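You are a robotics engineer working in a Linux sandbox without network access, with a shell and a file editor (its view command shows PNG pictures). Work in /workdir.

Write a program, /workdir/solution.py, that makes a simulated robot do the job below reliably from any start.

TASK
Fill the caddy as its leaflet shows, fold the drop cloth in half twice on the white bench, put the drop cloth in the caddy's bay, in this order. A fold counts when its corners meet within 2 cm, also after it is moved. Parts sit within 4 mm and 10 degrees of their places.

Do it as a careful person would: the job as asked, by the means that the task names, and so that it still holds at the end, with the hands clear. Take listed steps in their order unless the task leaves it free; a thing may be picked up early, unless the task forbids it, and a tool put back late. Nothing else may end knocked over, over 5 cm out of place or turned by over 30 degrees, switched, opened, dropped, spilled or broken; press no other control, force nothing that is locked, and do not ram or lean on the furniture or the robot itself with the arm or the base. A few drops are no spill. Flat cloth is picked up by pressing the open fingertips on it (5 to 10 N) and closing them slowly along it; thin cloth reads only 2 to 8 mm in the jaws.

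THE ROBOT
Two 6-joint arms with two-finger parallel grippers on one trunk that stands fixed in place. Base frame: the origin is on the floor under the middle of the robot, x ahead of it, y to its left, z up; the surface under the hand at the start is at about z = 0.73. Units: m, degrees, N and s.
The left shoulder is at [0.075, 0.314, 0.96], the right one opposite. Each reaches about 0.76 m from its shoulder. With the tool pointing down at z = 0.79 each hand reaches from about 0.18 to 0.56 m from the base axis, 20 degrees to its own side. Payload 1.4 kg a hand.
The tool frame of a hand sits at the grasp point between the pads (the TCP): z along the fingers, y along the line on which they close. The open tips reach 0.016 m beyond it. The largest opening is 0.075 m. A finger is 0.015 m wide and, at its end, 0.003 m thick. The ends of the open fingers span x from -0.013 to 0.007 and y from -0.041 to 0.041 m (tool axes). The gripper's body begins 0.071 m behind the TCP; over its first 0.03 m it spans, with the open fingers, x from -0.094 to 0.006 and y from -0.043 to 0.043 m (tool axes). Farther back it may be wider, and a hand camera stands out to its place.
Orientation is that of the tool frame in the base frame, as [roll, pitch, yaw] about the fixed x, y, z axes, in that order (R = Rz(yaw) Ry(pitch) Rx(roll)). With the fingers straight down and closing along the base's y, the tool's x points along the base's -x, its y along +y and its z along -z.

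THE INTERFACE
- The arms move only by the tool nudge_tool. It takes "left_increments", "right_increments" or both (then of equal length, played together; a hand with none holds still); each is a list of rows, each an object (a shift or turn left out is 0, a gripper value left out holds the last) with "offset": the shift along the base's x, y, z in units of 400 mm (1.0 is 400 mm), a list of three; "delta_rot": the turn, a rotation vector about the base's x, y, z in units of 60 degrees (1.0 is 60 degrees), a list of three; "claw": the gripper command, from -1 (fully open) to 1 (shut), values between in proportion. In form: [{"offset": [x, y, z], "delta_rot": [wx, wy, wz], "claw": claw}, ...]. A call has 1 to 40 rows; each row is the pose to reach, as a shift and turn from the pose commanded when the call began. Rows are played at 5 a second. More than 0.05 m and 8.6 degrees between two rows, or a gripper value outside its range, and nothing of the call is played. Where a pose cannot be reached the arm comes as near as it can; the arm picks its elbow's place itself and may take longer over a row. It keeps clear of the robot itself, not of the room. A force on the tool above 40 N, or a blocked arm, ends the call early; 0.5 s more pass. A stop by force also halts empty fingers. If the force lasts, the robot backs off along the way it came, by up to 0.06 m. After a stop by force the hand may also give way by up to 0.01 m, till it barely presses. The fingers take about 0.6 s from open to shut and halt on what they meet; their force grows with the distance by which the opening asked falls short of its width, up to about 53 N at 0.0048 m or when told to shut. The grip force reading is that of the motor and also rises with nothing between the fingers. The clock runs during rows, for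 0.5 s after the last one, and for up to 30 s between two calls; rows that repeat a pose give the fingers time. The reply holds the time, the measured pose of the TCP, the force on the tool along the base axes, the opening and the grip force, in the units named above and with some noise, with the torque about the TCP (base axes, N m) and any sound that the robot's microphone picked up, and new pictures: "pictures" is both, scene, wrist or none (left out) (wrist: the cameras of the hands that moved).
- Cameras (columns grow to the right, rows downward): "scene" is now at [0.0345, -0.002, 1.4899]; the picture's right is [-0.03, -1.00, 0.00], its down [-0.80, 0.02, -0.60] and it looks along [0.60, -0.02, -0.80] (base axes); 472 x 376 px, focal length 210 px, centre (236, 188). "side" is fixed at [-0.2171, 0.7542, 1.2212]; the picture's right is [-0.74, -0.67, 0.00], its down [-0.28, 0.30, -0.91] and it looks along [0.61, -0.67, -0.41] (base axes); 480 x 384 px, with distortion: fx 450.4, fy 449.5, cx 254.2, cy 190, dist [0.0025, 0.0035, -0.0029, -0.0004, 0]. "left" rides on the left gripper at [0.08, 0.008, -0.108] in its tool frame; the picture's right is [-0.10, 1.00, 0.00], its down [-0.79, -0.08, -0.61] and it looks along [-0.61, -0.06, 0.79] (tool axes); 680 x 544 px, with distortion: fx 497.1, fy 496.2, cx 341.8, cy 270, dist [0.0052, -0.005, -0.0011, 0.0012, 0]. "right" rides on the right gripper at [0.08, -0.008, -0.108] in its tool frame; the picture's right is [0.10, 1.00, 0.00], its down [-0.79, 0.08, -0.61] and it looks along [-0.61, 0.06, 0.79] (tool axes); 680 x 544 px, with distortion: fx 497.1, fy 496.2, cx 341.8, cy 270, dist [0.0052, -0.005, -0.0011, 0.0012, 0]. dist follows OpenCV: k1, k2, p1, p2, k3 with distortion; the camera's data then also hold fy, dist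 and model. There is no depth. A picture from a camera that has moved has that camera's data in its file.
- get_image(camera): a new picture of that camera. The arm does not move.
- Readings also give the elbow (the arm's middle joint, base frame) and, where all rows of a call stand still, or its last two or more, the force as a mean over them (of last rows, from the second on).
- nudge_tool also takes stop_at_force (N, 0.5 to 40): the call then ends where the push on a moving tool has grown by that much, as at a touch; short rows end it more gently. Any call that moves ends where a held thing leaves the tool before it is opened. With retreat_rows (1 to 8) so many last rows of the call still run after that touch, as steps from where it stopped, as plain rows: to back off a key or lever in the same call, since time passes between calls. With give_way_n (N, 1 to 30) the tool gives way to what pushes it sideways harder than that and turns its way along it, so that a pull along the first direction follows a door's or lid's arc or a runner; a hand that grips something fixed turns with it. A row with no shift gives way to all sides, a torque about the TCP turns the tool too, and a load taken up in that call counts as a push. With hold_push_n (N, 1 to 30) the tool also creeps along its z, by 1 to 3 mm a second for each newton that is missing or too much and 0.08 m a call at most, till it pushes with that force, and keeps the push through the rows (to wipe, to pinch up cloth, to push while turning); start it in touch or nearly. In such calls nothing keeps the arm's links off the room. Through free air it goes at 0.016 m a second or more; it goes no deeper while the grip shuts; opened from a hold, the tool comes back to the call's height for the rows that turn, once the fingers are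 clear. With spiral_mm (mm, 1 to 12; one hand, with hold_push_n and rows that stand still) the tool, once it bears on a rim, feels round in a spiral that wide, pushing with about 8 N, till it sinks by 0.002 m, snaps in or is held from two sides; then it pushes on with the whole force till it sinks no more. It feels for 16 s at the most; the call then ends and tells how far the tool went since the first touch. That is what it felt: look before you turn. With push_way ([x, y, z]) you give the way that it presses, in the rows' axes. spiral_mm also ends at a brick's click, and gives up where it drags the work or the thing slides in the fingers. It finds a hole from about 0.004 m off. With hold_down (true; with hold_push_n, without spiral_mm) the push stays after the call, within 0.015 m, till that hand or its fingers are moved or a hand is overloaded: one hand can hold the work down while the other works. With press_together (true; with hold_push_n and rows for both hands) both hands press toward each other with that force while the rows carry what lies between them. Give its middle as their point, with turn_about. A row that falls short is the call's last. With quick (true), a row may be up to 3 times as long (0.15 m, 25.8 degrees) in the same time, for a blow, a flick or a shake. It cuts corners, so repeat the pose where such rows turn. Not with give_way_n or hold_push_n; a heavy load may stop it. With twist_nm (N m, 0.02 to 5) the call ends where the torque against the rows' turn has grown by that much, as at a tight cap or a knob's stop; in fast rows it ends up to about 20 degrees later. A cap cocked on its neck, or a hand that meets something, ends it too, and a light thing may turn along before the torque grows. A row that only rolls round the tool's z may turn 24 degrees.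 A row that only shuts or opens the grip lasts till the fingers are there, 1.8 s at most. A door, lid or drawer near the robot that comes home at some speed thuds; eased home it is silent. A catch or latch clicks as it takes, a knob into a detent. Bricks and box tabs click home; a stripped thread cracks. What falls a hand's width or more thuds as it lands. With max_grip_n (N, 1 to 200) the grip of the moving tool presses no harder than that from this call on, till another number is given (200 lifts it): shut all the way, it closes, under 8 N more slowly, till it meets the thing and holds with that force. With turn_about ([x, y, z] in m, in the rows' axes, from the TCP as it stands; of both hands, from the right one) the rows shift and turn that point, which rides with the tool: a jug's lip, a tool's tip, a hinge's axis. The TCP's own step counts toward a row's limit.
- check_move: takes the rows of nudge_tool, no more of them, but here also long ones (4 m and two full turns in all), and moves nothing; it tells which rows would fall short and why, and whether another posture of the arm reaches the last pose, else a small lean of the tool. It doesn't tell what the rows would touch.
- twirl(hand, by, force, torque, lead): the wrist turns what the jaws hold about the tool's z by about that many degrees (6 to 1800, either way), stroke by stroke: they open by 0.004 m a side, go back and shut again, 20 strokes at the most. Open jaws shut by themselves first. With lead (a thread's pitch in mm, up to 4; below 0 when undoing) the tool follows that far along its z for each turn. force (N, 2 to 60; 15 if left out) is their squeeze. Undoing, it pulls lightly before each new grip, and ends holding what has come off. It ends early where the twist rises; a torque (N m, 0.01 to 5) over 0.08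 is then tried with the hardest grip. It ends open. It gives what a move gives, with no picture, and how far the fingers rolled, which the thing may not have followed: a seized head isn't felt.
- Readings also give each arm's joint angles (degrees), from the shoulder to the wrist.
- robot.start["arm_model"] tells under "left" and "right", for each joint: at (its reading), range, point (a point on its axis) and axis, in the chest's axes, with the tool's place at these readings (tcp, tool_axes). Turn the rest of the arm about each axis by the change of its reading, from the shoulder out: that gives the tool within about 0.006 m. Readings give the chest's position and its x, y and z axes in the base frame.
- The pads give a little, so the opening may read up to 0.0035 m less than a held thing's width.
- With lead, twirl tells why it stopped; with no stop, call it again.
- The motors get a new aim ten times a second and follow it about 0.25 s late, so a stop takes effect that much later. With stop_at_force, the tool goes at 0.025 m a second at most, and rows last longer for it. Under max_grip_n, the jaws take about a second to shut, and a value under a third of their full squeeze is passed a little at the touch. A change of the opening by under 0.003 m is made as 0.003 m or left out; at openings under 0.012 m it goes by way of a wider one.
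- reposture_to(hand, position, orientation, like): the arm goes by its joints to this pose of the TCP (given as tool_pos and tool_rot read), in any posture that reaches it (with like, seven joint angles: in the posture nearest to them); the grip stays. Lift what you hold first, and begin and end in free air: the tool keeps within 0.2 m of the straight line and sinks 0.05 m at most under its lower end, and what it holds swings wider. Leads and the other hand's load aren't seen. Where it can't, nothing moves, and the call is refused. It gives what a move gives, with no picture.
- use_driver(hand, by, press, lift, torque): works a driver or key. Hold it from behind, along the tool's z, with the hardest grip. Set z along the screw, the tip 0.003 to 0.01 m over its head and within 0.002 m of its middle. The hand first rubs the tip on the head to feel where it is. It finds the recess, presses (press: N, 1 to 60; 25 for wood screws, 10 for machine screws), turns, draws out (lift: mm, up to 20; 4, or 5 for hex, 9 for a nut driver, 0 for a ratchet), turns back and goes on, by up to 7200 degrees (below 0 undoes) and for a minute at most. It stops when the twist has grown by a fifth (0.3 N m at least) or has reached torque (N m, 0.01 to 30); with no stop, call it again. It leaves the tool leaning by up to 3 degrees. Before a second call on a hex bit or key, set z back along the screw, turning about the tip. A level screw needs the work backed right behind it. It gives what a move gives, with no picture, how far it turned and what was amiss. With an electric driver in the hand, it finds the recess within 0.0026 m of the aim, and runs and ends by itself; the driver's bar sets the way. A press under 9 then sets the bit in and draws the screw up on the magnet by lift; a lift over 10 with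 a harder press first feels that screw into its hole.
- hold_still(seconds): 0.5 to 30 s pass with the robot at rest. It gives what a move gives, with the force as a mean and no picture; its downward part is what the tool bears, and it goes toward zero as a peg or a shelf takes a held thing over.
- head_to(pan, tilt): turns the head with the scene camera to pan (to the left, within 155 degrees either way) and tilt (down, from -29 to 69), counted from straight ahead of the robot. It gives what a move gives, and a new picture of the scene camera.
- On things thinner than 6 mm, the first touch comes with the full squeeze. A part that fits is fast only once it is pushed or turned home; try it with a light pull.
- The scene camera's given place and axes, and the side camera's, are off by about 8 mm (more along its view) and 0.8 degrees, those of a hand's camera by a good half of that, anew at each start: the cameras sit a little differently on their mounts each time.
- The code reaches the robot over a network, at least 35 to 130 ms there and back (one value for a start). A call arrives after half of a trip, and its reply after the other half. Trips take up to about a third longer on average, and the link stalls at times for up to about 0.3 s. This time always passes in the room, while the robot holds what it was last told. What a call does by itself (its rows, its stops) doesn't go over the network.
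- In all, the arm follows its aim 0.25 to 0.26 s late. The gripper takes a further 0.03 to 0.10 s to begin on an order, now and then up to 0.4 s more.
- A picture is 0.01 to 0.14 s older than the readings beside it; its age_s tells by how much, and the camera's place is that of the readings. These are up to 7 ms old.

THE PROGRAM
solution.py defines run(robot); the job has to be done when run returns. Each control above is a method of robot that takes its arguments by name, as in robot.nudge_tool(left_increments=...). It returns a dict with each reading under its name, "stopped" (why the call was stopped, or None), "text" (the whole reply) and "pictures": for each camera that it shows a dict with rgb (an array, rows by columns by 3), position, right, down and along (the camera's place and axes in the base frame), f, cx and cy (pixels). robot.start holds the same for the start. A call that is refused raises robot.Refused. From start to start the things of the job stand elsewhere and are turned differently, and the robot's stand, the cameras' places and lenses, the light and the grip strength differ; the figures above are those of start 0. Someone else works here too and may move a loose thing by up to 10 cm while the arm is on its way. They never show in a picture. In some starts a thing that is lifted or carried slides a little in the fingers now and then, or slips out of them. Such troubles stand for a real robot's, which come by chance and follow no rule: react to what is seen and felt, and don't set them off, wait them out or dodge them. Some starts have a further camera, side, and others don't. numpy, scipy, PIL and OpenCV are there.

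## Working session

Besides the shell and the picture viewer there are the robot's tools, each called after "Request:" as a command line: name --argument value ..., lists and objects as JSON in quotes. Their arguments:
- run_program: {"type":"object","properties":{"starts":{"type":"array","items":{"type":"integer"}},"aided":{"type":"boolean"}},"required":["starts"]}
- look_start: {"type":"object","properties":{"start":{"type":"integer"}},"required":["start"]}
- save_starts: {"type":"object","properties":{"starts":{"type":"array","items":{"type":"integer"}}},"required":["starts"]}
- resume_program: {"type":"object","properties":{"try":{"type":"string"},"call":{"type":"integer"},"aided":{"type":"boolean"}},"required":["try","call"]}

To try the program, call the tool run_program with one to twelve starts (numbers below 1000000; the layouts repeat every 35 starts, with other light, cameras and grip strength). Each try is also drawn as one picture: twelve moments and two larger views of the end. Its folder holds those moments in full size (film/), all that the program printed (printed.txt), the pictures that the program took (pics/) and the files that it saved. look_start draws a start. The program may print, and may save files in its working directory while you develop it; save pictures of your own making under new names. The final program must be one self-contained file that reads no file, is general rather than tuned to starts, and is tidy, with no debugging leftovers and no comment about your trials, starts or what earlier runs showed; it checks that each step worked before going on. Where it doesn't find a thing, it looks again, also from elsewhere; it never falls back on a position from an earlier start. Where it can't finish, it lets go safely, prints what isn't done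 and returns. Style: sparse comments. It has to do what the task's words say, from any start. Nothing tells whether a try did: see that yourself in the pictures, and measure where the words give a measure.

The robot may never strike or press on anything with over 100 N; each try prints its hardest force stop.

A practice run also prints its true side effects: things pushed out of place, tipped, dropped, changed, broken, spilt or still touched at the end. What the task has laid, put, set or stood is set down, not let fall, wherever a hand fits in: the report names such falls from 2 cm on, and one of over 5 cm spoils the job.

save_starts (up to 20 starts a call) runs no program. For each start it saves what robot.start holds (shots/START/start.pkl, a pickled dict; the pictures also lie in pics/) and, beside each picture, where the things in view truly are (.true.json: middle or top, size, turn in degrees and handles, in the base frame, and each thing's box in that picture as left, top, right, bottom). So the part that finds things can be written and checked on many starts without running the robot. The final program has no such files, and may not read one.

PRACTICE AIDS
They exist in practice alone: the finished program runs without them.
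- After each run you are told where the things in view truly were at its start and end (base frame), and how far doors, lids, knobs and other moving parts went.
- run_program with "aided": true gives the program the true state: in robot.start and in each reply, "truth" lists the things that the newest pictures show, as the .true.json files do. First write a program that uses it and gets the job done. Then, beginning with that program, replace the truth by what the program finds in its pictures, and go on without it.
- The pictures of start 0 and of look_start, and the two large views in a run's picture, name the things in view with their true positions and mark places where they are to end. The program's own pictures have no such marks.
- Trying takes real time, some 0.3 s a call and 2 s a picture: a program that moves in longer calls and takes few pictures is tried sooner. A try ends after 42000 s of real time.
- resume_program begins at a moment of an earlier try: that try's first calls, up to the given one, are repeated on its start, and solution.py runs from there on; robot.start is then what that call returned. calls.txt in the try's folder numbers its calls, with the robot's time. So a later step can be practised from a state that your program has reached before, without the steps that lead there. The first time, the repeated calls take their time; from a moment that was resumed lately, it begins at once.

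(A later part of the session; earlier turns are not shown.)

```bash
cd /workdir && cat src/a_base.py src/b_arm.py
```

```text
"""Fill the paint caddy, fold the drop cloth twice and lay it in the caddy's bay."""
from functools import cache

import cv2
import numpy as np
from numpy import cos, pi, radians, sin
from numpy.linalg import norm
from scipy import ndimage
from scipy.optimize import least_squares
from scipy.spatial.transform import Rotation

BENCH = 0.73
EAST, NORTH, UP = np.eye(3)
OPEN = 0.075


class Trouble(Exception):
    """A step could not be done."""


# ---------------------------------------------------------------- geometry

def turn(vector):
    return Rotation.from_rotvec(vector).as_matrix()


def turn_of(matrix):
    return Rotation.from_matrix(matrix).as_rotvec()


def about(axis, angle):
    angle = np.asarray(angle)[..., None, None]
    cross = np.cross(np.eye(3), axis)
    return np.eye(3) + sin(angle) * cross + (1 - cos(angle)) * (cross @ cross)


def unit(v):
    return v / np.maximum(norm(v, axis=-1, keepdims=True), 1e-12)


def level(angle):
    """Horizontal unit vectors."""
    return np.stack([cos(angle), sin(angle), np.zeros_like(angle)], -1)


def bearing(v):
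    return np.arctan2(v[..., 1], v[..., 0])


def wrap(angle):
    return (angle + pi) % (2 * pi) - pi


def at_height(point, z):
    return np.array([point[0], point[1], z])


def hand_frame(heading, pitch):
    """Fingers down, then leaning forward by pitch towards heading."""
    return about(UP, heading) @ about(NORTH, pi - pitch)


# -------------------------------------------------------------- kinematics

SHOULDER, UPPER_ARM, FOREARM, WRIST = np.array([[0.02, 0, 0.96], [0, 0, 0.264], [0.245, 0, 0.06], [0.074, 0, 0]])
TOOL_OFFSET = np.array([0.044, 0, 0.1663])
TOOL_AT_ZERO = about(NORTH, pi / 2)
JOINT_LOW = radians([-140, -88, -72, -88, -88, -118])
JOINT_HIGH = radians([140, 118, 85, 88, 88, 118])


def forward(base, q):
    """TCP, tool axes, and a point and an axis for each joint; for one or many postures."""
    q = np.moveaxis(q, -1, 0)
    swing = about(UP, q[0])
    upper, fore, wrist = (swing @ about(NORTH, angle) for angle in np.cumsum(q[1:4], 0))
    R = wrist @ about(UP, q[4]) @ about(EAST, q[5]) @ TOOL_AT_ZERO
    zero = np.zeros_like(R[..., 0])
    points = base + np.cumsum([zero, swing @ SHOULDER, upper @ UPPER_ARM, fore @ FOREARM, wrist @ WRIST, zero], 0)
    axes = np.array([swing[..., 2], swing[..., 1], swing[..., 1], swing[..., 1], wrist[..., 2], R[..., 2]])
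    return points[5] + R @ TOOL_OFFSET, R, points, axes


def inverse(base, p, R):
    """Joint angles for one or many tool poses; the elbow bends past its limit where the arm is too short."""
    centre = p - R @ TOOL_OFFSET - base
    swing = bearing(centre)
    M = about(UP, -swing) @ R @ TOOL_AT_ZERO.T
    dip = np.arctan2(-M[..., 2, 0], M[..., 0, 0])
    r = np.hypot(centre[..., 0], centre[..., 1]) - SHOULDER[0] - WRIST[0] * cos(dip)
    z = centre[..., 2] - SHOULDER[2] + WRIST[0] * sin(dip)
    upper, fore = norm(UPPER_ARM), norm(FOREARM)
    stretch = (r * r + z * z - upper ** 2 - fore ** 2) / (2 * upper * fore)
    bend = np.arccos(np.clip(stretch, -1, 1)) - np.sqrt(np.maximum(stretch - 1, 0))
    lift = np.arctan2(r, z) - np.arctan2(fore * sin(bend), upper + fore * cos(bend))
    elbow = bend - np.arctan2(FOREARM[0], FOREARM[2])
    return np.stack([swing, lift, elbow, dip - lift - elbow, np.arcsin(np.clip(M[..., 1, 0], -1, 1)),
                     np.arctan2(-M[..., 1, 2], M[..., 1, 1])], -1)


def margins(q):
    return np.minimum(q - JOINT_LOW, JOINT_HIGH - q)


class Arm:
    """One arm: its calibration, and commands that lead each joint by its friction lag."""

    def __init__(self, name, start):
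        self.name = name
        self.side = 1 if name == 'left' else -1
        self.base = np.array([0.06, 0.3 * self.side, 0])
        self.offsets, self.shift = np.zeros(6), np.zeros(3)
        self.read(start)
        self.aim = self.q.copy()
        self.opening = OPEN
        self.lag = np.stack([np.zeros(6), radians([0.25, 1.1, 0.8, 0.6, 0.7, 0.7])], 1)
        self.lag_cov = np.tile(np.diag(radians([0.3, 0.25]) ** 2), (6, 1, 1))
        camera = start['pictures'][name]
        p, R = forward(self.base, self.q)[:2]
        self.eye = R.T @ (camera['position'] - p), R.T @ camera_axes(camera)

    def read(self, reply):
        R = Rotation.from_euler('xyz', reply[self.name + '_tool_rot'], degrees=True).as_matrix()
        self.q = inverse(self.base, np.array(reply[self.name + '_tool_pos']), R)
        self.width = reply[self.name + '_width']
        self.force = np.array(reply[self.name + '_contact_force'])

    def pose(self, q=None):
        p, R = forward(self.base, (self.q if q is None else q) + self.offsets)[:2]
        return p + self.shift, R

    def joints(self, p, R):
        return inverse(self.base, p - self.shift, R) - self.offsets

    def slack(self, p, R):
        """How far the joints stay from their limits, in radians; negative out of reach."""
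        return margins(self.joints(p, R)).min(-1)

    def raised(self, p, R, z):
        """The pose lifted to at least that height, and drawn in as far as the reach demands."""
        if z <= p[2]:
            return p, R
        points = at_height(p, z) - np.outer(np.arange(0, 0.15, 0.005), level(bearing(p - self.base)))
        return points[np.argmax(self.slack(points, R) > 0.03)], R

    def line(self, poses, start=None):
        """Joint path along straight lines through the poses."""
        q = self.q if start is None else start
        path, (p0, R0) = [q[None]], self.pose(q)
        for p, R in poses:
            w = turn_of(R @ R0.T)
            t = np.linspace(0, 1, 2 + int(max(norm(p - p0) / 0.01, norm(w) / 0.04)))[1:, None]
            path.append(self.joints(p0 + t * (p - p0), turn(t * w) @ R0))
            p0, R0 = p, R
        return self.checked(np.vstack(path))

    def arc(self, pose, start=None):
        """Joint path that turns all joints evenly."""
        q, goal = self.q if start is None else start, self.joints(*pose)
        return self.checked(np.linspace(q, goal, 2 + int(np.abs(goal - q).max() / 0.03)))

    def checked(self, path):
        if margins(path[1:]).min() < -0.07:
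            raise Trouble(f'the {self.name} hand cannot reach')
        return path

    def effort(self, path):
        """Progress along a joint path, in rows at full speed."""
        p, R = forward(self.base, path)[:2]
        shifts, turns = norm(np.diff(p, axis=0), axis=1), norm(turn_of(R[1:] @ R[:-1].mT), axis=1)
        return np.r_[0, np.cumsum(np.maximum(shifts / 0.04, turns / 0.125) + 1e-6)]

    def lead(self, path):
        """Commands that drag the joints along the path."""
        middle, half = self.lag.T
        aims, aim, q = [], self.aim, self.q
        for goal in path:
            moving = np.abs(goal - q) > 0.08 * half + radians(0.02)
            aim = np.where(moving, goal + middle + half * np.sign(goal - q), aim)
            q = np.where(moving, goal, q)
            aims.append(np.clip(aim, JOINT_LOW, JOINT_HIGH))
        return aims

    def learn(self, before, aims):
        """Update each joint's dead band from the lag that is left after a free move."""
        middle, half = self.lag.T
        q, way = before, np.zeros(6)
        for aim in aims:
            dragged = np.clip(q, aim - middle - half, aim - middle + half)
            way = np.where(np.abs(dragged - q) > 1e-4, np.sign(dragged - q), way)
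            q = dragged
        for j in np.flatnonzero(way):
            h = np.array([1, way[j]])
            travel = min(np.abs(self.q - before).max(), 0.5)
            cov = self.lag_cov[j] + np.diag(radians([0.3, 0.15]) ** 2) * (travel + 0.02)
            gain = cov @ h / (h @ cov @ h + radians(0.15) ** 2)
            self.lag[j] += gain * (self.aim[j] - self.q[j] - h @ self.lag[j])
            self.lag_cov[j] = cov - np.outer(gain, h @ cov)
        self.lag[:, 1] = np.clip(self.lag[:, 1], radians(0.1), radians(2))
        self.lag[:, 0] = np.clip(self.lag[:, 0], *(self.aim - self.q + np.outer([-1.2, 1.2], self.lag[:, 1])))

    def forget_aim(self):
        """The robot has reset its command to about where the arm is."""
        self.aim = self.q.copy()
        self.lag[:, 0] = 0
        self.lag_cov[:] = np.diag(radians([0.6, 0.1]) ** 2)


def camera_axes(picture):
    u, _, vt = np.linalg.svd(np.c_[picture['right'], picture['down'], picture['along']])
    return u @ vt


class Body:
    """Plays joint paths on the robot."""

    def __init__(self, robot):
        self.robot = robot
        self.left, self.right = self.arms = Arm('left', robot.start), Arm('right', robot.start)
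        self.reply = robot.start

    def call(self, control, **arguments):
        self.reply = getattr(self.robot, control)(**arguments)
        for arm in self.arms:
            arm.read(self.reply)
        return self.reply

    def send(self, aims, openings=None, **options):
        """One call through the commanded joint angles; steps that are too long are split."""
        poses = {arm: [forward(arm.base, q)[:2] for q in [arm.aim, *aims[arm]]] for arm in aims}
        count = len(next(iter(aims.values())))
        widths = {arm: np.r_[arm.opening, np.broadcast_to((openings or {}).get(arm, arm.opening), count)] for arm in aims}
        rows = {arm: [] for arm in aims}
        for i in range(count):
            steps = {arm: (way[i + 1][0] - way[i][0], turn_of(way[i + 1][1] @ way[i][1].T)) for arm, way in poses.items()}
            parts = 1 + int(max(max(norm(d) / 0.049, norm(w) / 0.147) for d, w in steps.values()))
            for arm, (d, w) in steps.items():
                p, R = poses[arm][i]
                rows[arm] += [(p + t * d, turn(t * w) @ R, widths[arm][i + 1]) for t in np.arange(1, parts + 1) / parts]
        origin = {arm: poses[arm][0] for arm in aims}
        total = len(next(iter(rows.values())))
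        for first in range(0, total, 40):
            arguments = dict(options)
            if first + 40 < total:
                arguments.pop('pictures', None)
            for arm in aims:
                p0, R0 = origin[arm]
                arguments[arm.name + '_increments'] = [
                    {'offset': ((p - p0) / 0.4).tolist(), 'delta_rot': (turn_of(R @ R0.T) * 3 / pi).tolist(),
                     'claw': float(np.clip(1 - 2 * width / OPEN, -1, 1))} for p, R, width in rows[arm][first:first + 40]]
                origin[arm] = rows[arm][first:first + 40][-1][:2]
            reply = self.call('nudge_tool', **arguments)
            short = [arm for arm in aims if reply['stopped'] or f'{arm.name} hand out of reach' in reply['text']]
            for arm in aims:
                arm.aim, arm.opening = aims[arm][-1], widths[arm][-1]
            for arm in short:
                arm.forget_aim()
            if short:
                return False
        return True

    def move(self, paths, speed=1.0, openings=None, free=True, rest=0, **options):
        """Run joint paths together, easing in and out. False if the robot stopped short."""
        efforts = {arm: arm.effort(path) for arm, path in paths.items()}
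        length = max(effort[-1] for effort in efforts.values()) / speed
        pace = [1.0]
        while sum(pace) < length:
            i = np.arange(len(pace) + 1)
            pace = np.minimum(1, np.minimum(0.5 * (i + 1), 0.25 * 2.0 ** i[::-1]))
        t = np.r_[np.cumsum(pace) / sum(pace), np.ones(rest)]
        before = {arm: arm.q for arm in paths}
        aims = {arm: arm.lead(np.stack([np.interp(t * efforts[arm][-1], efforts[arm], joint) for joint in path.T], 1))
                for arm, path in paths.items()}
        done = self.send(aims, openings, **options)
        if done and free:
            for arm in paths:
                arm.learn(before[arm], aims[arm])
        return done

    def reach(self, goals, within=0.002, tries=3, speed=0.5, **options):
        """Straight to the goal poses, then correct what is left."""
        for _ in range(tries):
            if not self.move({arm: arm.line([pose]) for arm, pose in goals.items()}, speed, **options):
                return False
            goals = {arm: (p, R) for arm, (p, R) in goals.items()
                     if norm(arm.pose()[0] - p) > within or norm(turn_of(arm.pose()[1] @ R.T)) > 10 * within}
            if not goals:
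                break
        return True

    def grip(self, openings, rows=1, **options):
        """Change the openings evenly over some rows while the arms stand still."""
        ramps = {arm: np.linspace(min(arm.opening, arm.width) if width < arm.width else arm.width, width, rows + 1)[1:]
                 for arm, width in openings.items()}
        return self.send({arm: [arm.aim] * rows for arm in openings}, ramps, **options)
```

```bash
cd /workdir && cat src/c_view.py src/d_marks.py
```

```text
# ------------------------------------------------------------------ vision

# Outline of a finger in the hand camera's view: x, y beyond the pad's face, z (tool axes).
FINGER = np.array([[6.6, 23.6, -52], [6.6, 7.55, -13.6], [6.5, 2.7, 14.3], [5.9, 0, 13.7],
                   [-4.4, 0, 13.7], [-17, 0, -0.4], [-56.6, 2.7, -43.9]]) / 1000


def finger_outlines(width):
    return [(FINGER + [0, width / 2, 0]) * [1, side, 1] for side in (1, -1)]


class Edges:
    """Contour samples: points, tangents, and the colour step from left to right of each."""

    def __init__(self, points, tangents, step):
        self.points = np.reshape(points, (-1, 3))
        self.tangents = np.broadcast_to(tangents, self.points.shape)
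        self.steps = np.broadcast_to(np.asarray(step, float), self.points.shape)

    @staticmethod
    def join(parts):
        return Edges(*(np.vstack([getattr(e, name) for e in parts]) for name in ('points', 'tangents', 'steps')))

    @staticmethod
    def line(a, b, count, step):
        a, b = np.array(a, float), np.array(b, float)
        return Edges(a + np.outer((np.arange(count) + 1) / (count + 1), b - a), unit(b - a), step)

    @staticmethod
    def circle(centre, radius, count, step):
        a = np.arange(count) * 2 * pi / count
        return Edges(centre + radius * level(a), level(a + pi / 2), step)

    def moved(self, p, R):
        return Edges(self.points @ R.T + p, self.tangents @ R.T, self.steps)

    def __getitem__(self, index):
        return Edges(self.points[index], self.tangents[index], self.steps[index])


class View:
    """An undistorted picture with the pose of its camera."""

    def __init__(self, picture, arm=None, q=None):
        self.focal = np.array([picture['f'], picture.get('fy', picture['f'])])
        self.centre = np.array([picture['cx'], picture['cy']], float)
        lens = np.vstack([np.c_[np.diag(self.focal), self.centre], [0, 0, 1]])
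        rgb = cv2.undistort(np.asarray(picture['rgb']), lens, np.array(picture.get('dist', np.zeros(5)), float))
        self.image = cv2.GaussianBlur(rgb.astype(np.float32), (0, 0), 0.7)
        self.hidden = np.ones(rgb.shape[:2], np.uint8)
        self.hidden[4:-4, 4:-4] = 0
        self.p, self.R = np.array(picture['position'], float), camera_axes(picture)
        self.arm, self.blurs = arm, {}
        if arm:
            self.q, self.width, self.play = arm.q if q is None else q, arm.width, np.zeros(6)
            self.place()

    def tool(self):
        return self.arm.pose(self.q + self.play)

    def place(self):
        p, R = self.tool()
        self.p, self.R = p + R @ self.arm.eye[0], R @ self.arm.eye[1]

    def hide_gripper(self):
        p, R = self.tool()
        self.hidden[430:] = 1
        for outline in finger_outlines(self.width):
            uv = self.project(np.vstack([outline, outline[0] - [0.04, 0, 0]]) @ R.T + p)
            polygon = [uv.round().astype(np.int32)]
            cv2.fillPoly(self.hidden, polygon, 1)
            cv2.polylines(self.hidden, polygon, True, 1, 7)
        return self

    def project(self, points):
        c = (points - self.p) @ self.R
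        return c[..., :2] / np.maximum(c[..., 2:], 1e-3) * self.focal + self.centre

    def ray(self, uv):
        xy = (np.asarray(uv) - self.centre) / self.focal
        return np.concatenate([xy, np.ones_like(xy[..., :1])], -1) @ self.R.T

    def on_plane(self, uv, z):
        ray = self.ray(uv)
        return self.p + ray * (z - self.p[2]) / np.minimum(ray[..., 2:], -1e-3)

    def sample(self, uv, image=None):
        """Picture values at pixel positions, and whether these can be seen."""
        at = np.clip(uv, -9, 9999).astype(np.float32).reshape(-1, uv.shape[-2], 2)
        values = cv2.remap(self.image if image is None else image, at, None, cv2.INTER_LINEAR)
        seen = cv2.remap(self.hidden, at, None, cv2.INTER_NEAREST, borderValue=1) == 0
        return values.reshape(uv.shape[:-1] + values.shape[2:]), seen.reshape(uv.shape[:-1])

    def normals(self, edges):
        uv = self.project(edges.points)
        along = unit(self.project(edges.points + 1e-4 * edges.tangents) - uv)
        return uv, along[:, ::-1] * [-1, 1]

    def match(self, edges, reach):
        """The strongest fitting colour step near each sample: pixel, normal, found, visible."""
        uv, normal = self.normals(edges)
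        s = np.arange(-reach - 1.5, reach + 1.6, 0.5)
        colours, seen = self.sample(uv[:, None] + normal[:, None] * s[:, None])
        profile = np.einsum('nsc,nc->ns', colours, unit(edges.steps))
        slope = (profile[:, 4:] - profile[:, :-4]) * (seen[:, 4:] & seen[:, :-4])
        s = s[2:-2]
        size = norm(edges.steps, axis=1)[:, None]
        peaks = (slope[:, 1:-1] >= slope[:, :-2]) & (slope[:, 1:-1] > slope[:, 2:])
        merit = np.minimum(slope, 0.3 * size) * (1 - 0.5 * (s / s[-1]) ** 2) + 0.05 * slope
        k = 1 + (merit[:, 1:-1] * peaks).argmax(1)
        i = np.arange(len(k))
        a, b, c = slope[i, k - 1], slope[i, k], slope[i, k + 1]
        offset = s[k] + 0.25 * np.clip((a - c) / np.minimum(a - 2 * b + c, -1e-6), -2, 2)
        visible = seen[:, seen.shape[1] // 2]
        found = visible & peaks[i, k - 1] & (b > np.maximum(0.1 * size[:, 0], 2.5)) & seen[i, k] & seen[i, k + 4]
        return uv + normal * offset[:, None], normal, found, visible

    def misfit(self, points, pixels, normal):
        """Distances from matched edges in pixels, and their gradients by the points."""
        c = (points - self.p) @ self.R
        scaled = normal * self.focal / c[:, 2:]
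        gradient = np.c_[scaled, -(scaled * c[:, :2]).sum(1) / c[:, 2]] @ self.R.T
        return ((self.project(points) - pixels) * normal).sum(1), gradient

    def contrast(self, uv, normal, steps, gap):
        """How well each colour step shows between two points gap pixels to either side; 0 where hidden."""
        if gap not in self.blurs:
            self.blurs[gap] = cv2.GaussianBlur(self.image, (0, 0), gap / 2)
        (a, left), (b, right) = (self.sample(uv + side * gap * normal, self.blurs[gap]) for side in (-1, 1))
        weights = (steps / (0.5 * (steps ** 2).sum(-1, keepdims=True))).astype(np.float32)
        return np.clip(np.einsum('...c,...c', b - a, weights), -0.5, 1) * (left & right)

    def support(self, edges, shifts, gap):
        """How many samples of the contour show when it is shifted in space."""
        return self.contrast(self.project(edges.points + shifts[:, None]), self.normals(edges)[1], edges.steps, gap).sum(1)


def grid(reach, step):
    """Level offsets on a square grid."""
    x = np.arange(-int(reach / step), int(reach / step) + 1) * step
    return np.stack([*np.meshgrid(x, x), np.zeros((len(x), len(x)))], -1).reshape(-1, 3)


def twist_jacobian(points, gradient, centre):
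    """Derivatives by a turn about centre and by a shift of the points."""
    return np.c_[np.cross(points - centre, gradient), gradient]


def robust_step(residual, jacobian, scale, state, spread):
    """One Gauss-Newton step with Cauchy weights and a Gaussian prior round zero."""
    weight = 1 / (1 + (residual / scale) ** 2) / (2 * scale) ** 2
    normal = jacobian.T @ (jacobian * weight[:, None]) + np.diag(1 / spread ** 2)
    return -np.linalg.solve(normal, jacobian.T @ (weight * residual) + state / spread ** 2)


def fit_camera(view, edges, reaches, turn_spread, shift_spread):
    """Move the camera till the edges fit. Gives the numbers of fitting and of visible samples."""
    state, spread = np.zeros(6), np.repeat([turn_spread, shift_spread], 3)
    for reach in reaches:
        pixels, normal, found, visible = view.match(edges, reach)
        for _ in range(3):
            residual, gradient = view.misfit(edges.points[found], pixels[found], normal[found])
            step = robust_step(residual, -twist_jacobian(edges.points[found], gradient, view.p), reach / 4, state, spread)
            state += step
            view.R, view.p = turn(step[:3]) @ view.R, view.p + step[3:]
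    return (np.abs(residual) < 1).sum(), visible.sum()


def calibrate_eye(arm, pictures):
    """Find the hand camera's mount from the outline of the open fingers."""
    view = View(pictures[0])
    view.image = np.sort([View(picture).image for picture in pictures], 0)[-2]
    view.hidden[436:] = 1
    view.p, view.R = arm.eye
    parts = []
    for side, outline in zip((1, -1), finger_outlines(arm.width)):
        parts += [Edges.line(a, b, count, [50 * side] * 3) for a, b, count in zip(outline, outline[1:], (14, 8, 3, 4, 8, 12))]
    fitting, visible = fit_camera(view, Edges.join(parts), (30, 20, 12, 8, 5, 3, 2, 2), 0.007, 0.005)
    if fitting > 0.6 * visible:
        arm.eye = view.p, view.R
    return fitting > 0.6 * visible


# --------------------------------------------------- caddy, board and cloth

PAINTS = {'red': (170, 40, 35), 'yellow': (215, 170, 40), 'green': (45, 115, 55),
          'blue': (45, 65, 135), 'white': (225, 220, 200), 'black': (45, 42, 38)}
WHITE, WOOD, BROWN, SHADE, CREAM, STRIPE = np.array(
    [(195, 190, 175), (205, 170, 100), (135, 97, 55), (70, 52, 28), (225, 210, 165), (85, 115, 145)], float)


def box_outline(eye, low, high, step, spacing=0.012):
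    """Level edges of the outline of a box, as seen from eye."""
    corners = np.array([[low[0], low[1]], [high[0], low[1]], [high[0], high[1]], [low[0], high[1]]])
    parts = []
    for a, b in zip(corners, np.roll(corners, -1, 0)):
        z = low[2] if (eye[:2] - a) @ [b[1] - a[1], a[0] - b[0]] > 0 else high[2]
        parts.append(Edges.line([*a, z], [*b, z], int(norm(b - a) / spacing), step))
    return parts


class Landmark:
    """Something of known shape that lies flat on the bench at x, y and yaw."""

    def __init__(self, place):
        self.place = np.array(place, float)
        self.prior = self.place.copy()

    @property
    def frame(self):
        return at_height(self.place, BENCH), about(UP, self.place[2])

    def world(self, local):
        p, R = self.frame
        return np.asarray(local) @ R.T + p

    def local(self, points):
        p, R = self.frame
        return (points - p) @ R

    def edges(self, view):
        return self.shape(self.local(view.p)).moved(*self.frame)


class Caddy(Landmark):
    TOP, RIM, FLOOR = 0.024, 0.036, 0.006
    HOLES = {colour: (-0.075 + 0.052 * (i % 3), -0.107 - 0.052 * (i // 3), 0.024) for i, colour in enumerate(PAINTS)}
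    HOLES.update({i: (0.083, -0.095 - 0.038 * i, 0.024) for i in range(3)})

    def shape(self, eye):
        parts = [Edges.circle(hole, 0.0195, 20, WOOD - PAINTS[name]) if name in PAINTS else
                 Edges.circle(hole, 0.007, 8, WOOD - SHADE) for name, hole in self.HOLES.items()]
        block = box_outline(eye, (-0.104, -0.188, 0), (0.104, -0.078, self.TOP), WHITE - 0.85 * WOOD)
        bay = box_outline(eye, (-0.105, -0.078, 0), (0.105, 0.188, self.RIM), WHITE - 0.85 * WOOD)
        return Edges.join(parts + block[:2] + block[3:] + bay[1:])


class Board(Landmark):
    TOP, BLOCKS = 0.012, (-0.052, 0, 0.052)

    def shape(self, eye):
        parts = box_outline(eye, (-0.075, -0.145, 0), (0.075, 0.145, self.TOP), WHITE - BROWN, 0.01)
        for x in self.BLOCKS:
            parts += box_outline(eye, (x - 0.015, 0.0905, 0.03), (x + 0.015, 0.1205, 0.03), (-30, -28, -20), 0.009)
        return Edges.join(parts)


class Sheet(Landmark):
    """The cloth while it lies open."""
    HALF = np.array([0.1995, 0.1472])

    def shape(self, eye):
        x, y = self.HALF
        far = eye[2] > 0.6
        parts = box_outline(eye, (-x, -y, 0.001), (x, y, 0.001), (-20, 0, 20), 0.03 if far else 0.015)
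        stripes = [(0.0276, 0.048)] if far else [(0.0276, 0.034), (0.0416, 0.048)]
        step = (60, 35, -10) if far else CREAM - STRIPE
        for outer, inner in stripes:
            for low, high in ((x - inner, x - outer), (outer - x, inner - x)):
                sides = box_outline(eye, (low, -y, 0.0015), (high, y, 0.0015), step, 0.01 if far else 0.024)
                ends = [Edges([(low + high) / 2, end * y, 0.0015], -end * EAST, step) for end in (-1, 1)]
                parts += sides + ends * 3
        return Edges.join(parts)


def sweep(mark, views, reach, step, yaws, gap):
    """For each yaw the best score and place on a grid round the landmark, best first."""
    shifts, places = grid(reach, step), []
    for yaw in yaws:
        trial = type(mark)(mark.place + [0, 0, yaw])
        score = sum(view.support(trial.edges(view), shifts, gap) for view in views)
        places.append((score.max(), type(mark)(trial.place + shifts[score.argmax()])))
    return sorted(places, key=lambda found: -found[0])


def find_landmark(guess, view, yaws):
    """Search the head camera's picture. Gives the landmark and the share of its outline that fits."""
    rough = sweep(guess, [view], 0.21, 0.01, yaws, 2.5)[:6]
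    score, mark = max((sweep(mark, [view], 0.015, 0.003, radians(np.arange(-4, 5)), 1.5)[0] for _, mark in rough),
                      key=lambda found: found[0])
    return mark, score / len(mark.edges(view).points)


def adjust(sightings, arms, landmarks, scale):
    """Fit the arms' calibrations and the landmarks' places to all matched edges together."""
    views = list({id(s[0]): s[0] for s in sightings}.values())
    blocks = [(arm, 'offsets', radians([3] * 6)) for arm in arms] + [(arm, 'shift', [0.012] * 3) for arm in arms]
    blocks += [(mark, 'place', [0.015, 0.015, 0.03]) for mark in landmarks]
    blocks += [(view, 'play', radians([0.15] * 6)) for view in views]
    spread = np.concatenate([block[2] for block in blocks])
    ends = np.cumsum([len(block[2]) for block in blocks])
    at = {(id(owner), name): slice(end - len(size), end) for (owner, name, size), end in zip(blocks, ends)}
    for _ in range(3):
        residuals, jacobians = [], []
        for view, mark, local, pixels, normal in sightings:
            points = mark.world(local)
            residual, gradient = view.misfit(points, pixels, normal)
            _, _, origins, axes = forward(view.arm.base, view.q + view.play + view.arm.offsets)
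            by_joint = np.stack([-np.cross(points - view.arm.shift - o, gradient) @ a for o, a in zip(origins, axes)], 1)
            J = np.zeros((len(points), len(spread)))
            J[:, at[id(view.arm), 'offsets']] = J[:, at[id(view), 'play']] = by_joint
            J[:, at[id(view.arm), 'shift']] = -gradient
            J[:, at[id(mark), 'place']] = twist_jacobian(points, gradient, mark.frame[0])[:, [3, 4, 2]]
            residuals.append(residual)
            jacobians.append(J)
        state = np.concatenate([getattr(owner, name) - (owner.prior if name == 'place' else 0) for owner, name, _ in blocks])
        step = robust_step(np.concatenate(residuals), np.vstack(jacobians), scale, state, spread)
        for owner, name, _ in blocks:
            setattr(owner, name, getattr(owner, name) + step[at[id(owner), name]])
        for view in views:
            view.place()


def lock_on(view, mark, reach):
    """Turn the camera to where the landmark is in its picture. Gives the number of fitting samples."""
    view.place()
    edges, p, R = mark.edges(view), view.p, view.R
    shifts, results = grid(reach, 5)[:, :2], []
    for roll in (0, -0.05, 0.05) if reach > 40 else (0,):
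        view.p, view.R = p, R @ about(UP, roll)
        uv, normal = view.normals(edges)
        shift = shifts[view.contrast(uv + shifts[:, None], normal, edges.steps, 6).sum(1).argmax()] / view.focal
        view.R = view.R @ turn([shift[1], -shift[0], 0])
        results.append((*fit_camera(view, edges, (12, 8, 5, 3, 2), 0.015, 0.006), view.p, view.R))
    fitting, visible, view.p, view.R = max(results, key=lambda result: result[0])
    return fitting if fitting > max(0.45 * visible, 30) else 0


def calibrate_arm(arm, views, mark):
    """Lock on from several seed pictures; keep the calibration that explains the most. Gives that number."""
    def restore(offsets, shift, place, plays):
        arm.offsets, arm.shift, mark.place = offsets, shift, place
        for view, view.play in zip(views, plays):
            view.place()

    def state():
        return arm.offsets, arm.shift, mark.place, [view.play for view in views]

    blank, results = state(), [(0, state())]
    strength = {view: lock_on(view, mark, 90) for view in views}
    order = sorted(views, key=lambda view: -strength[view])
    for seed in order[:4]:
        restore(*blank)
        sightings = []
        for view in [seed] + [view for view in order if view is not seed]:
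            if lock_on(view, mark, 35 if sightings else 90):
                sightings += sight(view, [mark])
                adjust(sightings, [arm], [mark], 1.0)
                restore(*state())
        for reach in (5, 3) if sightings else ():
            adjust([s for view in views for s in sight(view, [mark], reach)] or sightings, [arm], [mark], reach / 4)
        results.append((sum(len(s[2]) for view in views for s in sight(view, [mark], 1.5)), state()))
    count, best = max(results, key=lambda result: result[0])
    restore(*best)
    return count


def sight(view, marks, reach=2):
    sightings = []
    for mark in marks:
        edges = mark.edges(view)
        pixels, normal, found, _ = view.match(edges, reach)
        found &= norm(edges.points - view.p, axis=1) < 0.6
        if found.sum() > 10:
            sightings.append((view, mark, mark.local(edges.points[found]), pixels[found], normal[found]))
    return sightings
```

```bash
cd /workdir && cat src/e_world.py src/f_hands.py src/p_cloth.py
```

```text
# ----------------------------------------------------------- room to move

class Part:
    """A paint pot (named by its colour) or a brush (numbered)."""

    def __init__(self, name, foot, axis=UP):
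        self.name, self.foot, self.axis = name, np.array(foot, float), np.array(axis, float)
        self.is_pot = name in PAINTS
        self.radius, self.length = (0.015, 0.044) if self.is_pot else (0.0075, 0.098)

    def __str__(self):
        return f'the {self.name} pot' if self.is_pot else f'brush {self.name + 1}'

    @property
    def upright(self):
        return self.axis[2] > 0.8

    @property
    def middle(self):
        return self.along(self.length / 2)

    def along(self, distance):
        return self.foot + np.multiply.outer(distance, self.axis)

    def moved(self, p, R):
        return Part(self.name, R @ self.foot + p, R @ self.axis)

    def seen_from(self, p, R):
        return Part(self.name, (self.foot - p) @ R, self.axis @ R)

    def distance(self, points):
        d = points - self.middle
        axial = d @ self.axis
        radial = np.sqrt(np.maximum((d * d).sum(-1) - axial ** 2, 0))
        return outside(np.stack([radial - self.radius, np.abs(axial) - self.length / 2], -1))

    def spheres(self):
        centres = self.along(np.linspace(self.radius, self.length - self.radius, int(self.length / self.radius)))
        return np.c_[centres, np.full(len(centres), 1.1 * self.radius)]


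def outside(excess):
    return norm(np.maximum(excess, 0), axis=-1) + np.minimum(excess.max(-1), 0)


def box_distance(points, low, high):
    return outside(np.maximum(np.subtract(low, points), np.subtract(points, high)))


@cache
def hand_spheres(width):
    """The hand as spheres (x, y, z, radius) in the tool frame."""
    spheres = [(80, 0, -108, 24), (45, 0, -125, 14), (-44, 0, -120, 34), (-44, 0, -165, 42)]
    spheres += [(x, y, -86, 17) for x in (-79, -55, -31, -8) for y in (-42, -14, 14, 42)]
    for z, front, thick in ((15, -5, 3), (8, -10, 4.5), (0, -17, 5.5), (-8, -24, 7), (-17, -32, 9), (-28, -42, 14),
                            (-40, -53, 19), (-52, -66, 24), (-64, -82, 24)):
        pad = [(x, 0) for x in np.linspace(front, 6.5, 2 + int(-front / 11))]
        back = [(6.5, thick), (front / 2, 0.7 * thick), (front, 0.3 * thick)]
        spheres += [(x, side * (500 * width + y), z, 0.5) for x, y in pad + back for side in (1, -1)]
    return np.array(spheres) / 1000


def placed(spheres, p, R):
    return spheres[:, :3] @ R.mT + p[..., None, :]


class World:
    """What is known about the bench."""

    def __init__(self, caddy, board, sheet):
        self.caddy, self.board, self.sheet = caddy, board, sheet
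        self.parts = {i: self.brush_at_home(i) for i in range(3)}
        self.done = set()

    def brush_at_home(self, i):
        return Part(i, self.board.world([0.052 * (i - 1), 0.105, Board.TOP]))

    def seat(self, name):
        """The part as it is to sit in the caddy."""
        return Part(name, self.caddy.world([*Caddy.HOLES[name][:2], Caddy.FLOOR]))

    def distance(self, points, skip=()):
        """From points to the nearest thing other than the bench top."""
        caddy, board, sheet = self.caddy.local(points), self.board.local(points), self.sheet.local(points)
        walls = np.maximum(box_distance(caddy, (-0.105, -0.078, -1), (0.105, 0.188, Caddy.RIM)),
                           -box_distance(caddy, (-0.1, -0.073, Caddy.FLOOR), (0.1, 0.183, 1)))
        leaflet = 0.82 * (Sheet.HALF[0] + 0.02 + 0.7 * sheet[..., 2] - sheet[..., 0])
        gaps = [walls, box_distance(caddy, (-0.105, -0.188, -1), (0.105, -0.078, Caddy.TOP)),
                box_distance(board, (-0.075, -0.145, -1), (0.075, 0.145, Board.TOP)),
                np.maximum(leaflet, np.abs(sheet[..., 1] + 0.03) - 0.27)]
        gaps += [box_distance(board - [x, 0.105, 0], (-0.015, -0.015, -1), (0.015, 0.015, 0.03)) for x in (-0.052, 0, 0.052)]
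        gaps += [part.distance(points) for name, part in self.parts.items() if name not in skip]
        return np.min(gaps, 0)

    def clearance(self, spheres, p, R, skip=()):
        points = placed(spheres, p, R)
        return (np.minimum(self.distance(points, skip), points[..., 2] - BENCH + 0.002) - spheres[:, 3]).min(-1)


def arm_spheres(base, q, width):
    """Centres and radii of spheres that cover an arm, for one or many postures."""
    p, R, (_, shoulder, elbow, knuckle, wrist, _), axes = forward(base, q)
    knob = elbow + 0.06 * unit(np.cross(knuckle - elbow, axes[2]))
    links = [(a + t * (b - a), r) for a, b, r in ((shoulder, elbow, 0.04), (knob, knuckle, 0.035)) for t in (0.2, 0.4, 0.6, 0.8)]
    links += [(elbow, 0.055), (knob, 0.048), (knuckle, 0.045), (wrist, 0.04), (wrist + 0.06 * axes[4], 0.038)]
    hand = hand_spheres(width)
    hand = hand[(hand[:, 3] > 0.01) | (np.arange(len(hand)) % 7 == 0)]
    centres = np.concatenate([np.stack([centre for centre, _ in links], -2), placed(hand, p, R)], -2)
    return centres, np.r_[[r for _, r in links], hand[:, 3]]


def arms_gap(postures, width):
    """Room between the arms: the lesser of the true one and the one that the robot reckons with."""
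    gaps = []
    for true in (0, 1):
        (a, ra), (b, rb) = (arm_spheres(arm.base + true * arm.shift, q + true * arm.offsets, width) for arm, q in postures.items())
        squares = (a * a).sum(-1)[..., None] + (b * b).sum(-1)[..., None, :] - 2 * a @ b.mT
        gaps.append((np.sqrt(np.abs(squares)) - ra[:, None] - rb).min((-1, -2)))
    return np.minimum(*gaps)


def trunk_clearance(arm, p, R, width=OPEN):
    """Distance to the zone round its trunk that the robot itself keeps the hand out of."""
    spheres = hand_spheres(width)
    points = placed(spheres, *forward(arm.base, arm.joints(p, R))[:2])
    slab = box_distance(points, (-1, -0.45, 0.77), (0.168, 0.45, 0.895))
    shoulder = Part.distance(SHOULDER_ZONE, points - arm.base)
    return (np.minimum(slab, shoulder) - spheres[:, 3]).min(-1)


SHOULDER_ZONE = Part(0, [0, 0, 0.8])
SHOULDER_ZONE.radius, SHOULDER_ZONE.length = 0.085, 0.4


class Worker(Body):
    """Moves about the bench and looks at it."""

    def __init__(self, robot):
        super().__init__(robot)
        self.world, self.sightings = None, []

    def picture(self, arm):
        return View(self.robot.get_image(camera=arm.name)['pictures'][arm.name], arm).hide_gripper()

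    def parking(self, arm):
        out = radians(72) * arm.side
        return at_height(arm.base + 0.33 * level(out), 0.98), hand_frame(out, 0.1)

    def route(self, arm, pose, load=None, start=None):
        """The lowest joint path to the pose that keeps clear of everything."""
        spheres = hand_spheres(max(arm.opening, arm.width))
        spheres = spheres if load is None else np.vstack([spheres, load.spheres()])
        skip = () if load is None else (load.name,)
        start = arm.q if start is None else start
        ends = arm.pose(start), pose
        best = -1, None
        for z in np.arange(min(ends[0][0][2], pose[0][2]), 1.02, 0.025):
            over = [arm.raised(p, R, z) for p, R in ends]
            try:
                rise = arm.line(over[:1], start)
                across = arm.arc(over[1], rise[-1])
                path = np.vstack([rise, across, arm.line([pose], across[-1])])
            except Trouble:
                continue
            p, R = arm.pose(path)
            wanted = np.minimum(0.02, 0.25 * np.minimum(norm(p - p[0], axis=1), norm(p - p[-1], axis=1)))
            margin = np.minimum(self.world.clearance(spheres, p, R, skip) - wanted, trunk_clearance(arm, p, R, arm.opening))
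            margin = margin.min() - min(0, margin[0], margin[-1])
            best = max(best, (margin, path), key=lambda option: option[0])
            if margin >= -0.001:
                break
        if best[0] < -0.015:
            raise Trouble(f'no free way for the {arm.name} hand')
        return best[1]

    def travel(self, goals, load=None, speed=1.0, **options):
        return self.move({arm: self.route(arm, pose, load) for arm, pose in goals.items()}, speed, **options)

    def park(self, *arms):
        away = {arm: self.parking(arm) for arm in arms if norm(arm.pose()[0] - self.parking(arm)[0]) > 0.05}
        if away:
            self.travel(away)

    def viewpoint(self, arm, target, distance, swing, pitch, lowest=0.9, row=130):
        """The usable pose nearest to one that shows target in that row, swing degrees off the arm's direction."""
        swings, pitches, distances = (a.ravel() for a in np.meshgrid(
            np.arange(-60, 61, 15), np.arange(-25, 46, 10), np.arange(-0.09, 0.16, 0.03)))
        R = hand_frame(bearing(target - arm.base) + radians(swing + swings), radians(pitches))
        ray = R @ arm.eye[1] @ unit(np.array([0, (row - 270) / 497, 1]))
        p = target - ray * (distance + distances)[:, None] - R @ arm.eye[0]
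        cost = np.abs(swings) / 30 + np.abs(pitches - pitch) / 20 + np.abs(distances) / 0.05
        cost += 100 * ((arm.slack(p, R) < 0.08) | (p[:, 2] < lowest) | (trunk_clearance(arm, p, R) < 0.02))
        cost += 100 * (self.world.clearance(hand_spheres(OPEN), p, R) < 0.03) + 100 * (np.abs(bearing(p - arm.base)) > 1.6)
        best = cost.argmin()
        return (p[best], R[best]) if cost[best] < 100 else None

    def overview(self):
        """Rough places of caddy, board and cloth from the head camera."""
        self.move({arm: arm.arc(self.parking(arm)) for arm in self.arms}, openings={arm: OPEN for arm in self.arms})
        for pan, tilt in ((0, 56), (-12, 50), (12, 62)):
            view = View(self.call('head_to', pan=pan, tilt=tilt)['pictures']['scene'])
            found = [find_landmark(Caddy([0.47, -0.35, 0]), view, radians(np.arange(0, 360, 6))),
                     find_landmark(Board([0.42, 0.28, 0]), view, radians(np.arange(-180, 0, 6))),
                     find_landmark(Sheet([0.45, 0.05, 0]), view, radians(np.arange(-24, 25, 4)))]
            if min(share for _, share in found) > 0.35:
                return World(*(mark for mark, _ in found))
        raise Trouble('caddy, board and cloth were not all found')

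    def survey(self):
        """Calibrate both arms on the landmarks. Gives the pictures taken."""
        world = self.world
        holes, board, sheet = world.caddy.world([0, -0.12, 0.02]), world.board.frame[0], world.sheet
        wishes = {self.left: [(board + [-0.06, 0, 0], 0.42, 0, -15), (board + [-0.14, 0.02, 0], 0.36, 10, -25),
                              (board + [0.03, 0.03, 0], 0.36, 50, -5), (board + [0.17, 0.02, 0], 0.36, 0, -15),
                              (board + [0.13, 0, 0], 0.32, -50, 5), (board + [0.1, -0.03, 0], 0.3, 30, 25),
                              (sheet.world([0.08, 0.05, 0]), 0.34, 0, 25), (sheet.world([-0.13, 0.12, 0]), 0.33, -30, 5)],
                  self.right: [(holes, 0.36, 0, -5), (holes, 0.26, -45, 5), (holes, 0.22, 0, 35), (holes, 0.24, 45, 15),
                               (sheet.world([-0.1, -0.08, 0]), 0.33, 20, 5), (sheet.world([0.1, -0.08, 0]), 0.32, -20, 25),
                               (holes, 0.2, 15, -15), (world.caddy.frame[0], 0.36, -15, 15)]}
        shots = {arm: [] for arm in self.arms}
        for pair in zip(*wishes.values()):
            goals = {arm: self.viewpoint(arm, *wish) or self.parking(arm) for arm, wish in zip(wishes, pair)}
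            if goals[self.left][0][1] - goals[self.right][0][1] < 0.25:
                goals[self.right] = self.parking(self.right)
            self.move({arm: arm.arc(pose) for arm, pose in goals.items()}, rest=1, pictures='wrist')
            for arm in goals:
                shots[arm].append((self.reply['pictures'][arm.name], arm.q))
        views, sheets = {}, {}
        for arm, mark in zip(self.arms, (world.board, world.caddy)):
            if not calibrate_eye(arm, [picture for picture, _ in shots[arm]]):
                raise Trouble(f'the {arm.name} camera does not show its fingers')
            views[arm] = [View(picture, arm, q).hide_gripper() for picture, q in shots[arm]]
            if calibrate_arm(arm, views[arm], mark) < 150:
                raise Trouble(f'the {arm.name} camera does not show its landmark')
            sheets[arm] = sweep(sheet, views[arm], 0.04, 0.004, radians(np.arange(-4, 5)), 4)[0][1]
        self.sightings = [s for arm, mark in zip(self.arms, (world.board, world.caddy))
                          for view in views[arm] for s in sight(view, [mark])]
        for arm in self.arms:
            self.sightings += [(view, sheet, *rest) for view in views[arm] for _, _, *rest in sight(view, [sheets[arm]], 5)]
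        views, landmarks = sum(views.values(), []), [world.caddy, world.board, sheet]
        for scale in (20, 6, 2):
            adjust(self.sightings, self.arms, landmarks, scale)
        for reach in (5, 3, 2):
            self.sightings = [s for view in views for s in sight(view, landmarks, reach)]
            adjust(self.sightings, self.arms, landmarks, reach / 4)
        world.parts = {i: world.brush_at_home(i) for i in range(3)}
        return views


# ------------------------------------------------------------------- cloth

def attitude(heading, lean, towards=None):
    """A hand's heading, and the level vector by which its fingers lean."""
    return np.r_[heading, lean * level(heading if towards is None else towards)[:2]]


def attitude_of(R):
    lean = np.arccos(-R[2, 2]) * unit(R[:2, 2])
    return np.r_[bearing(-turn([-lean[1], lean[0], 0]) @ R[:, 0]), lean]


def tip_pose(tips, attitudes):
    """Tool poses whose fingertips rest on these points."""
    heading, x, y = np.moveaxis(attitudes, -1, 0)
    R = turn(np.stack([y, -x, 0 * x], -1)) @ hand_frame(heading, 0)
    return tips - R @ [0.001, 0, 0.0145] + UP * 0.0055 * np.abs(R[..., 2, :1]), R


def fit_attitudes(world, tips, wishes, weights, width, rolls=None):
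    """Hand attitudes along the ways of the fingertips, as near to the wishes as reach and room allow.

    With rolls, the closing lines keep these slopes. Gives the poses and the worst shortfall in metres.
    """
    arms, wish = list(tips), np.array(list(wishes.values()))
    spheres = hand_spheres(width)
    spheres = spheres[spheres[:, 2] < -0.01]

    def shortfalls(attitudes):
        poses = {arm: tip_pose(tips[arm], a) for arm, a in zip(arms, attitudes)}
        postures = {arm: arm.joints(*pose) for arm, pose in poses.items()}
        lacks = [0.025 - arms_gap(postures, width)] if len(arms) > 1 else []
        for arm, (p, R) in poses.items():
            lacks += [*(0.1 * (0.16 - margins(postures[arm]))).T, 0.016 - trunk_clearance(arm, p, R, width),
                      0.018 - world.clearance(spheres, p, R)]
        return np.maximum(lacks, 0), poses

    def residuals(x):
        attitudes = wish + (x - 10).reshape(wish.shape)
        lacks, poses = shortfalls(attitudes)
        slopes = [30 * (poses[arm][1][:, 2, 1] - roll) for arm, roll in (rolls or {}).items()]
        bends = 2 * np.diff(attitudes - wish, axis=1, prepend=(attitudes - wish)[:, :1])
        return np.vstack([150 * lacks, *slopes, *((attitudes - wish) * weights).mT, *bends.mT]).T.ravel()

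    x = np.full(wish.size, 10.0)
    count = wish.shape[1]
    near = np.eye(count) + np.eye(count, k=-1)
    pattern = np.tile(np.kron(near, np.ones((len(residuals(x)) // count, 3))), len(arms))
    x = least_squares(residuals, x, jac_sparsity=pattern, bounds=(8.9, 11.1), diff_step=1e-3, max_nfev=40, ftol=1e-3).x
    lacks, poses = shortfalls(wish + (x - 10).reshape(wish.shape))
    return poses, lacks.max()
```

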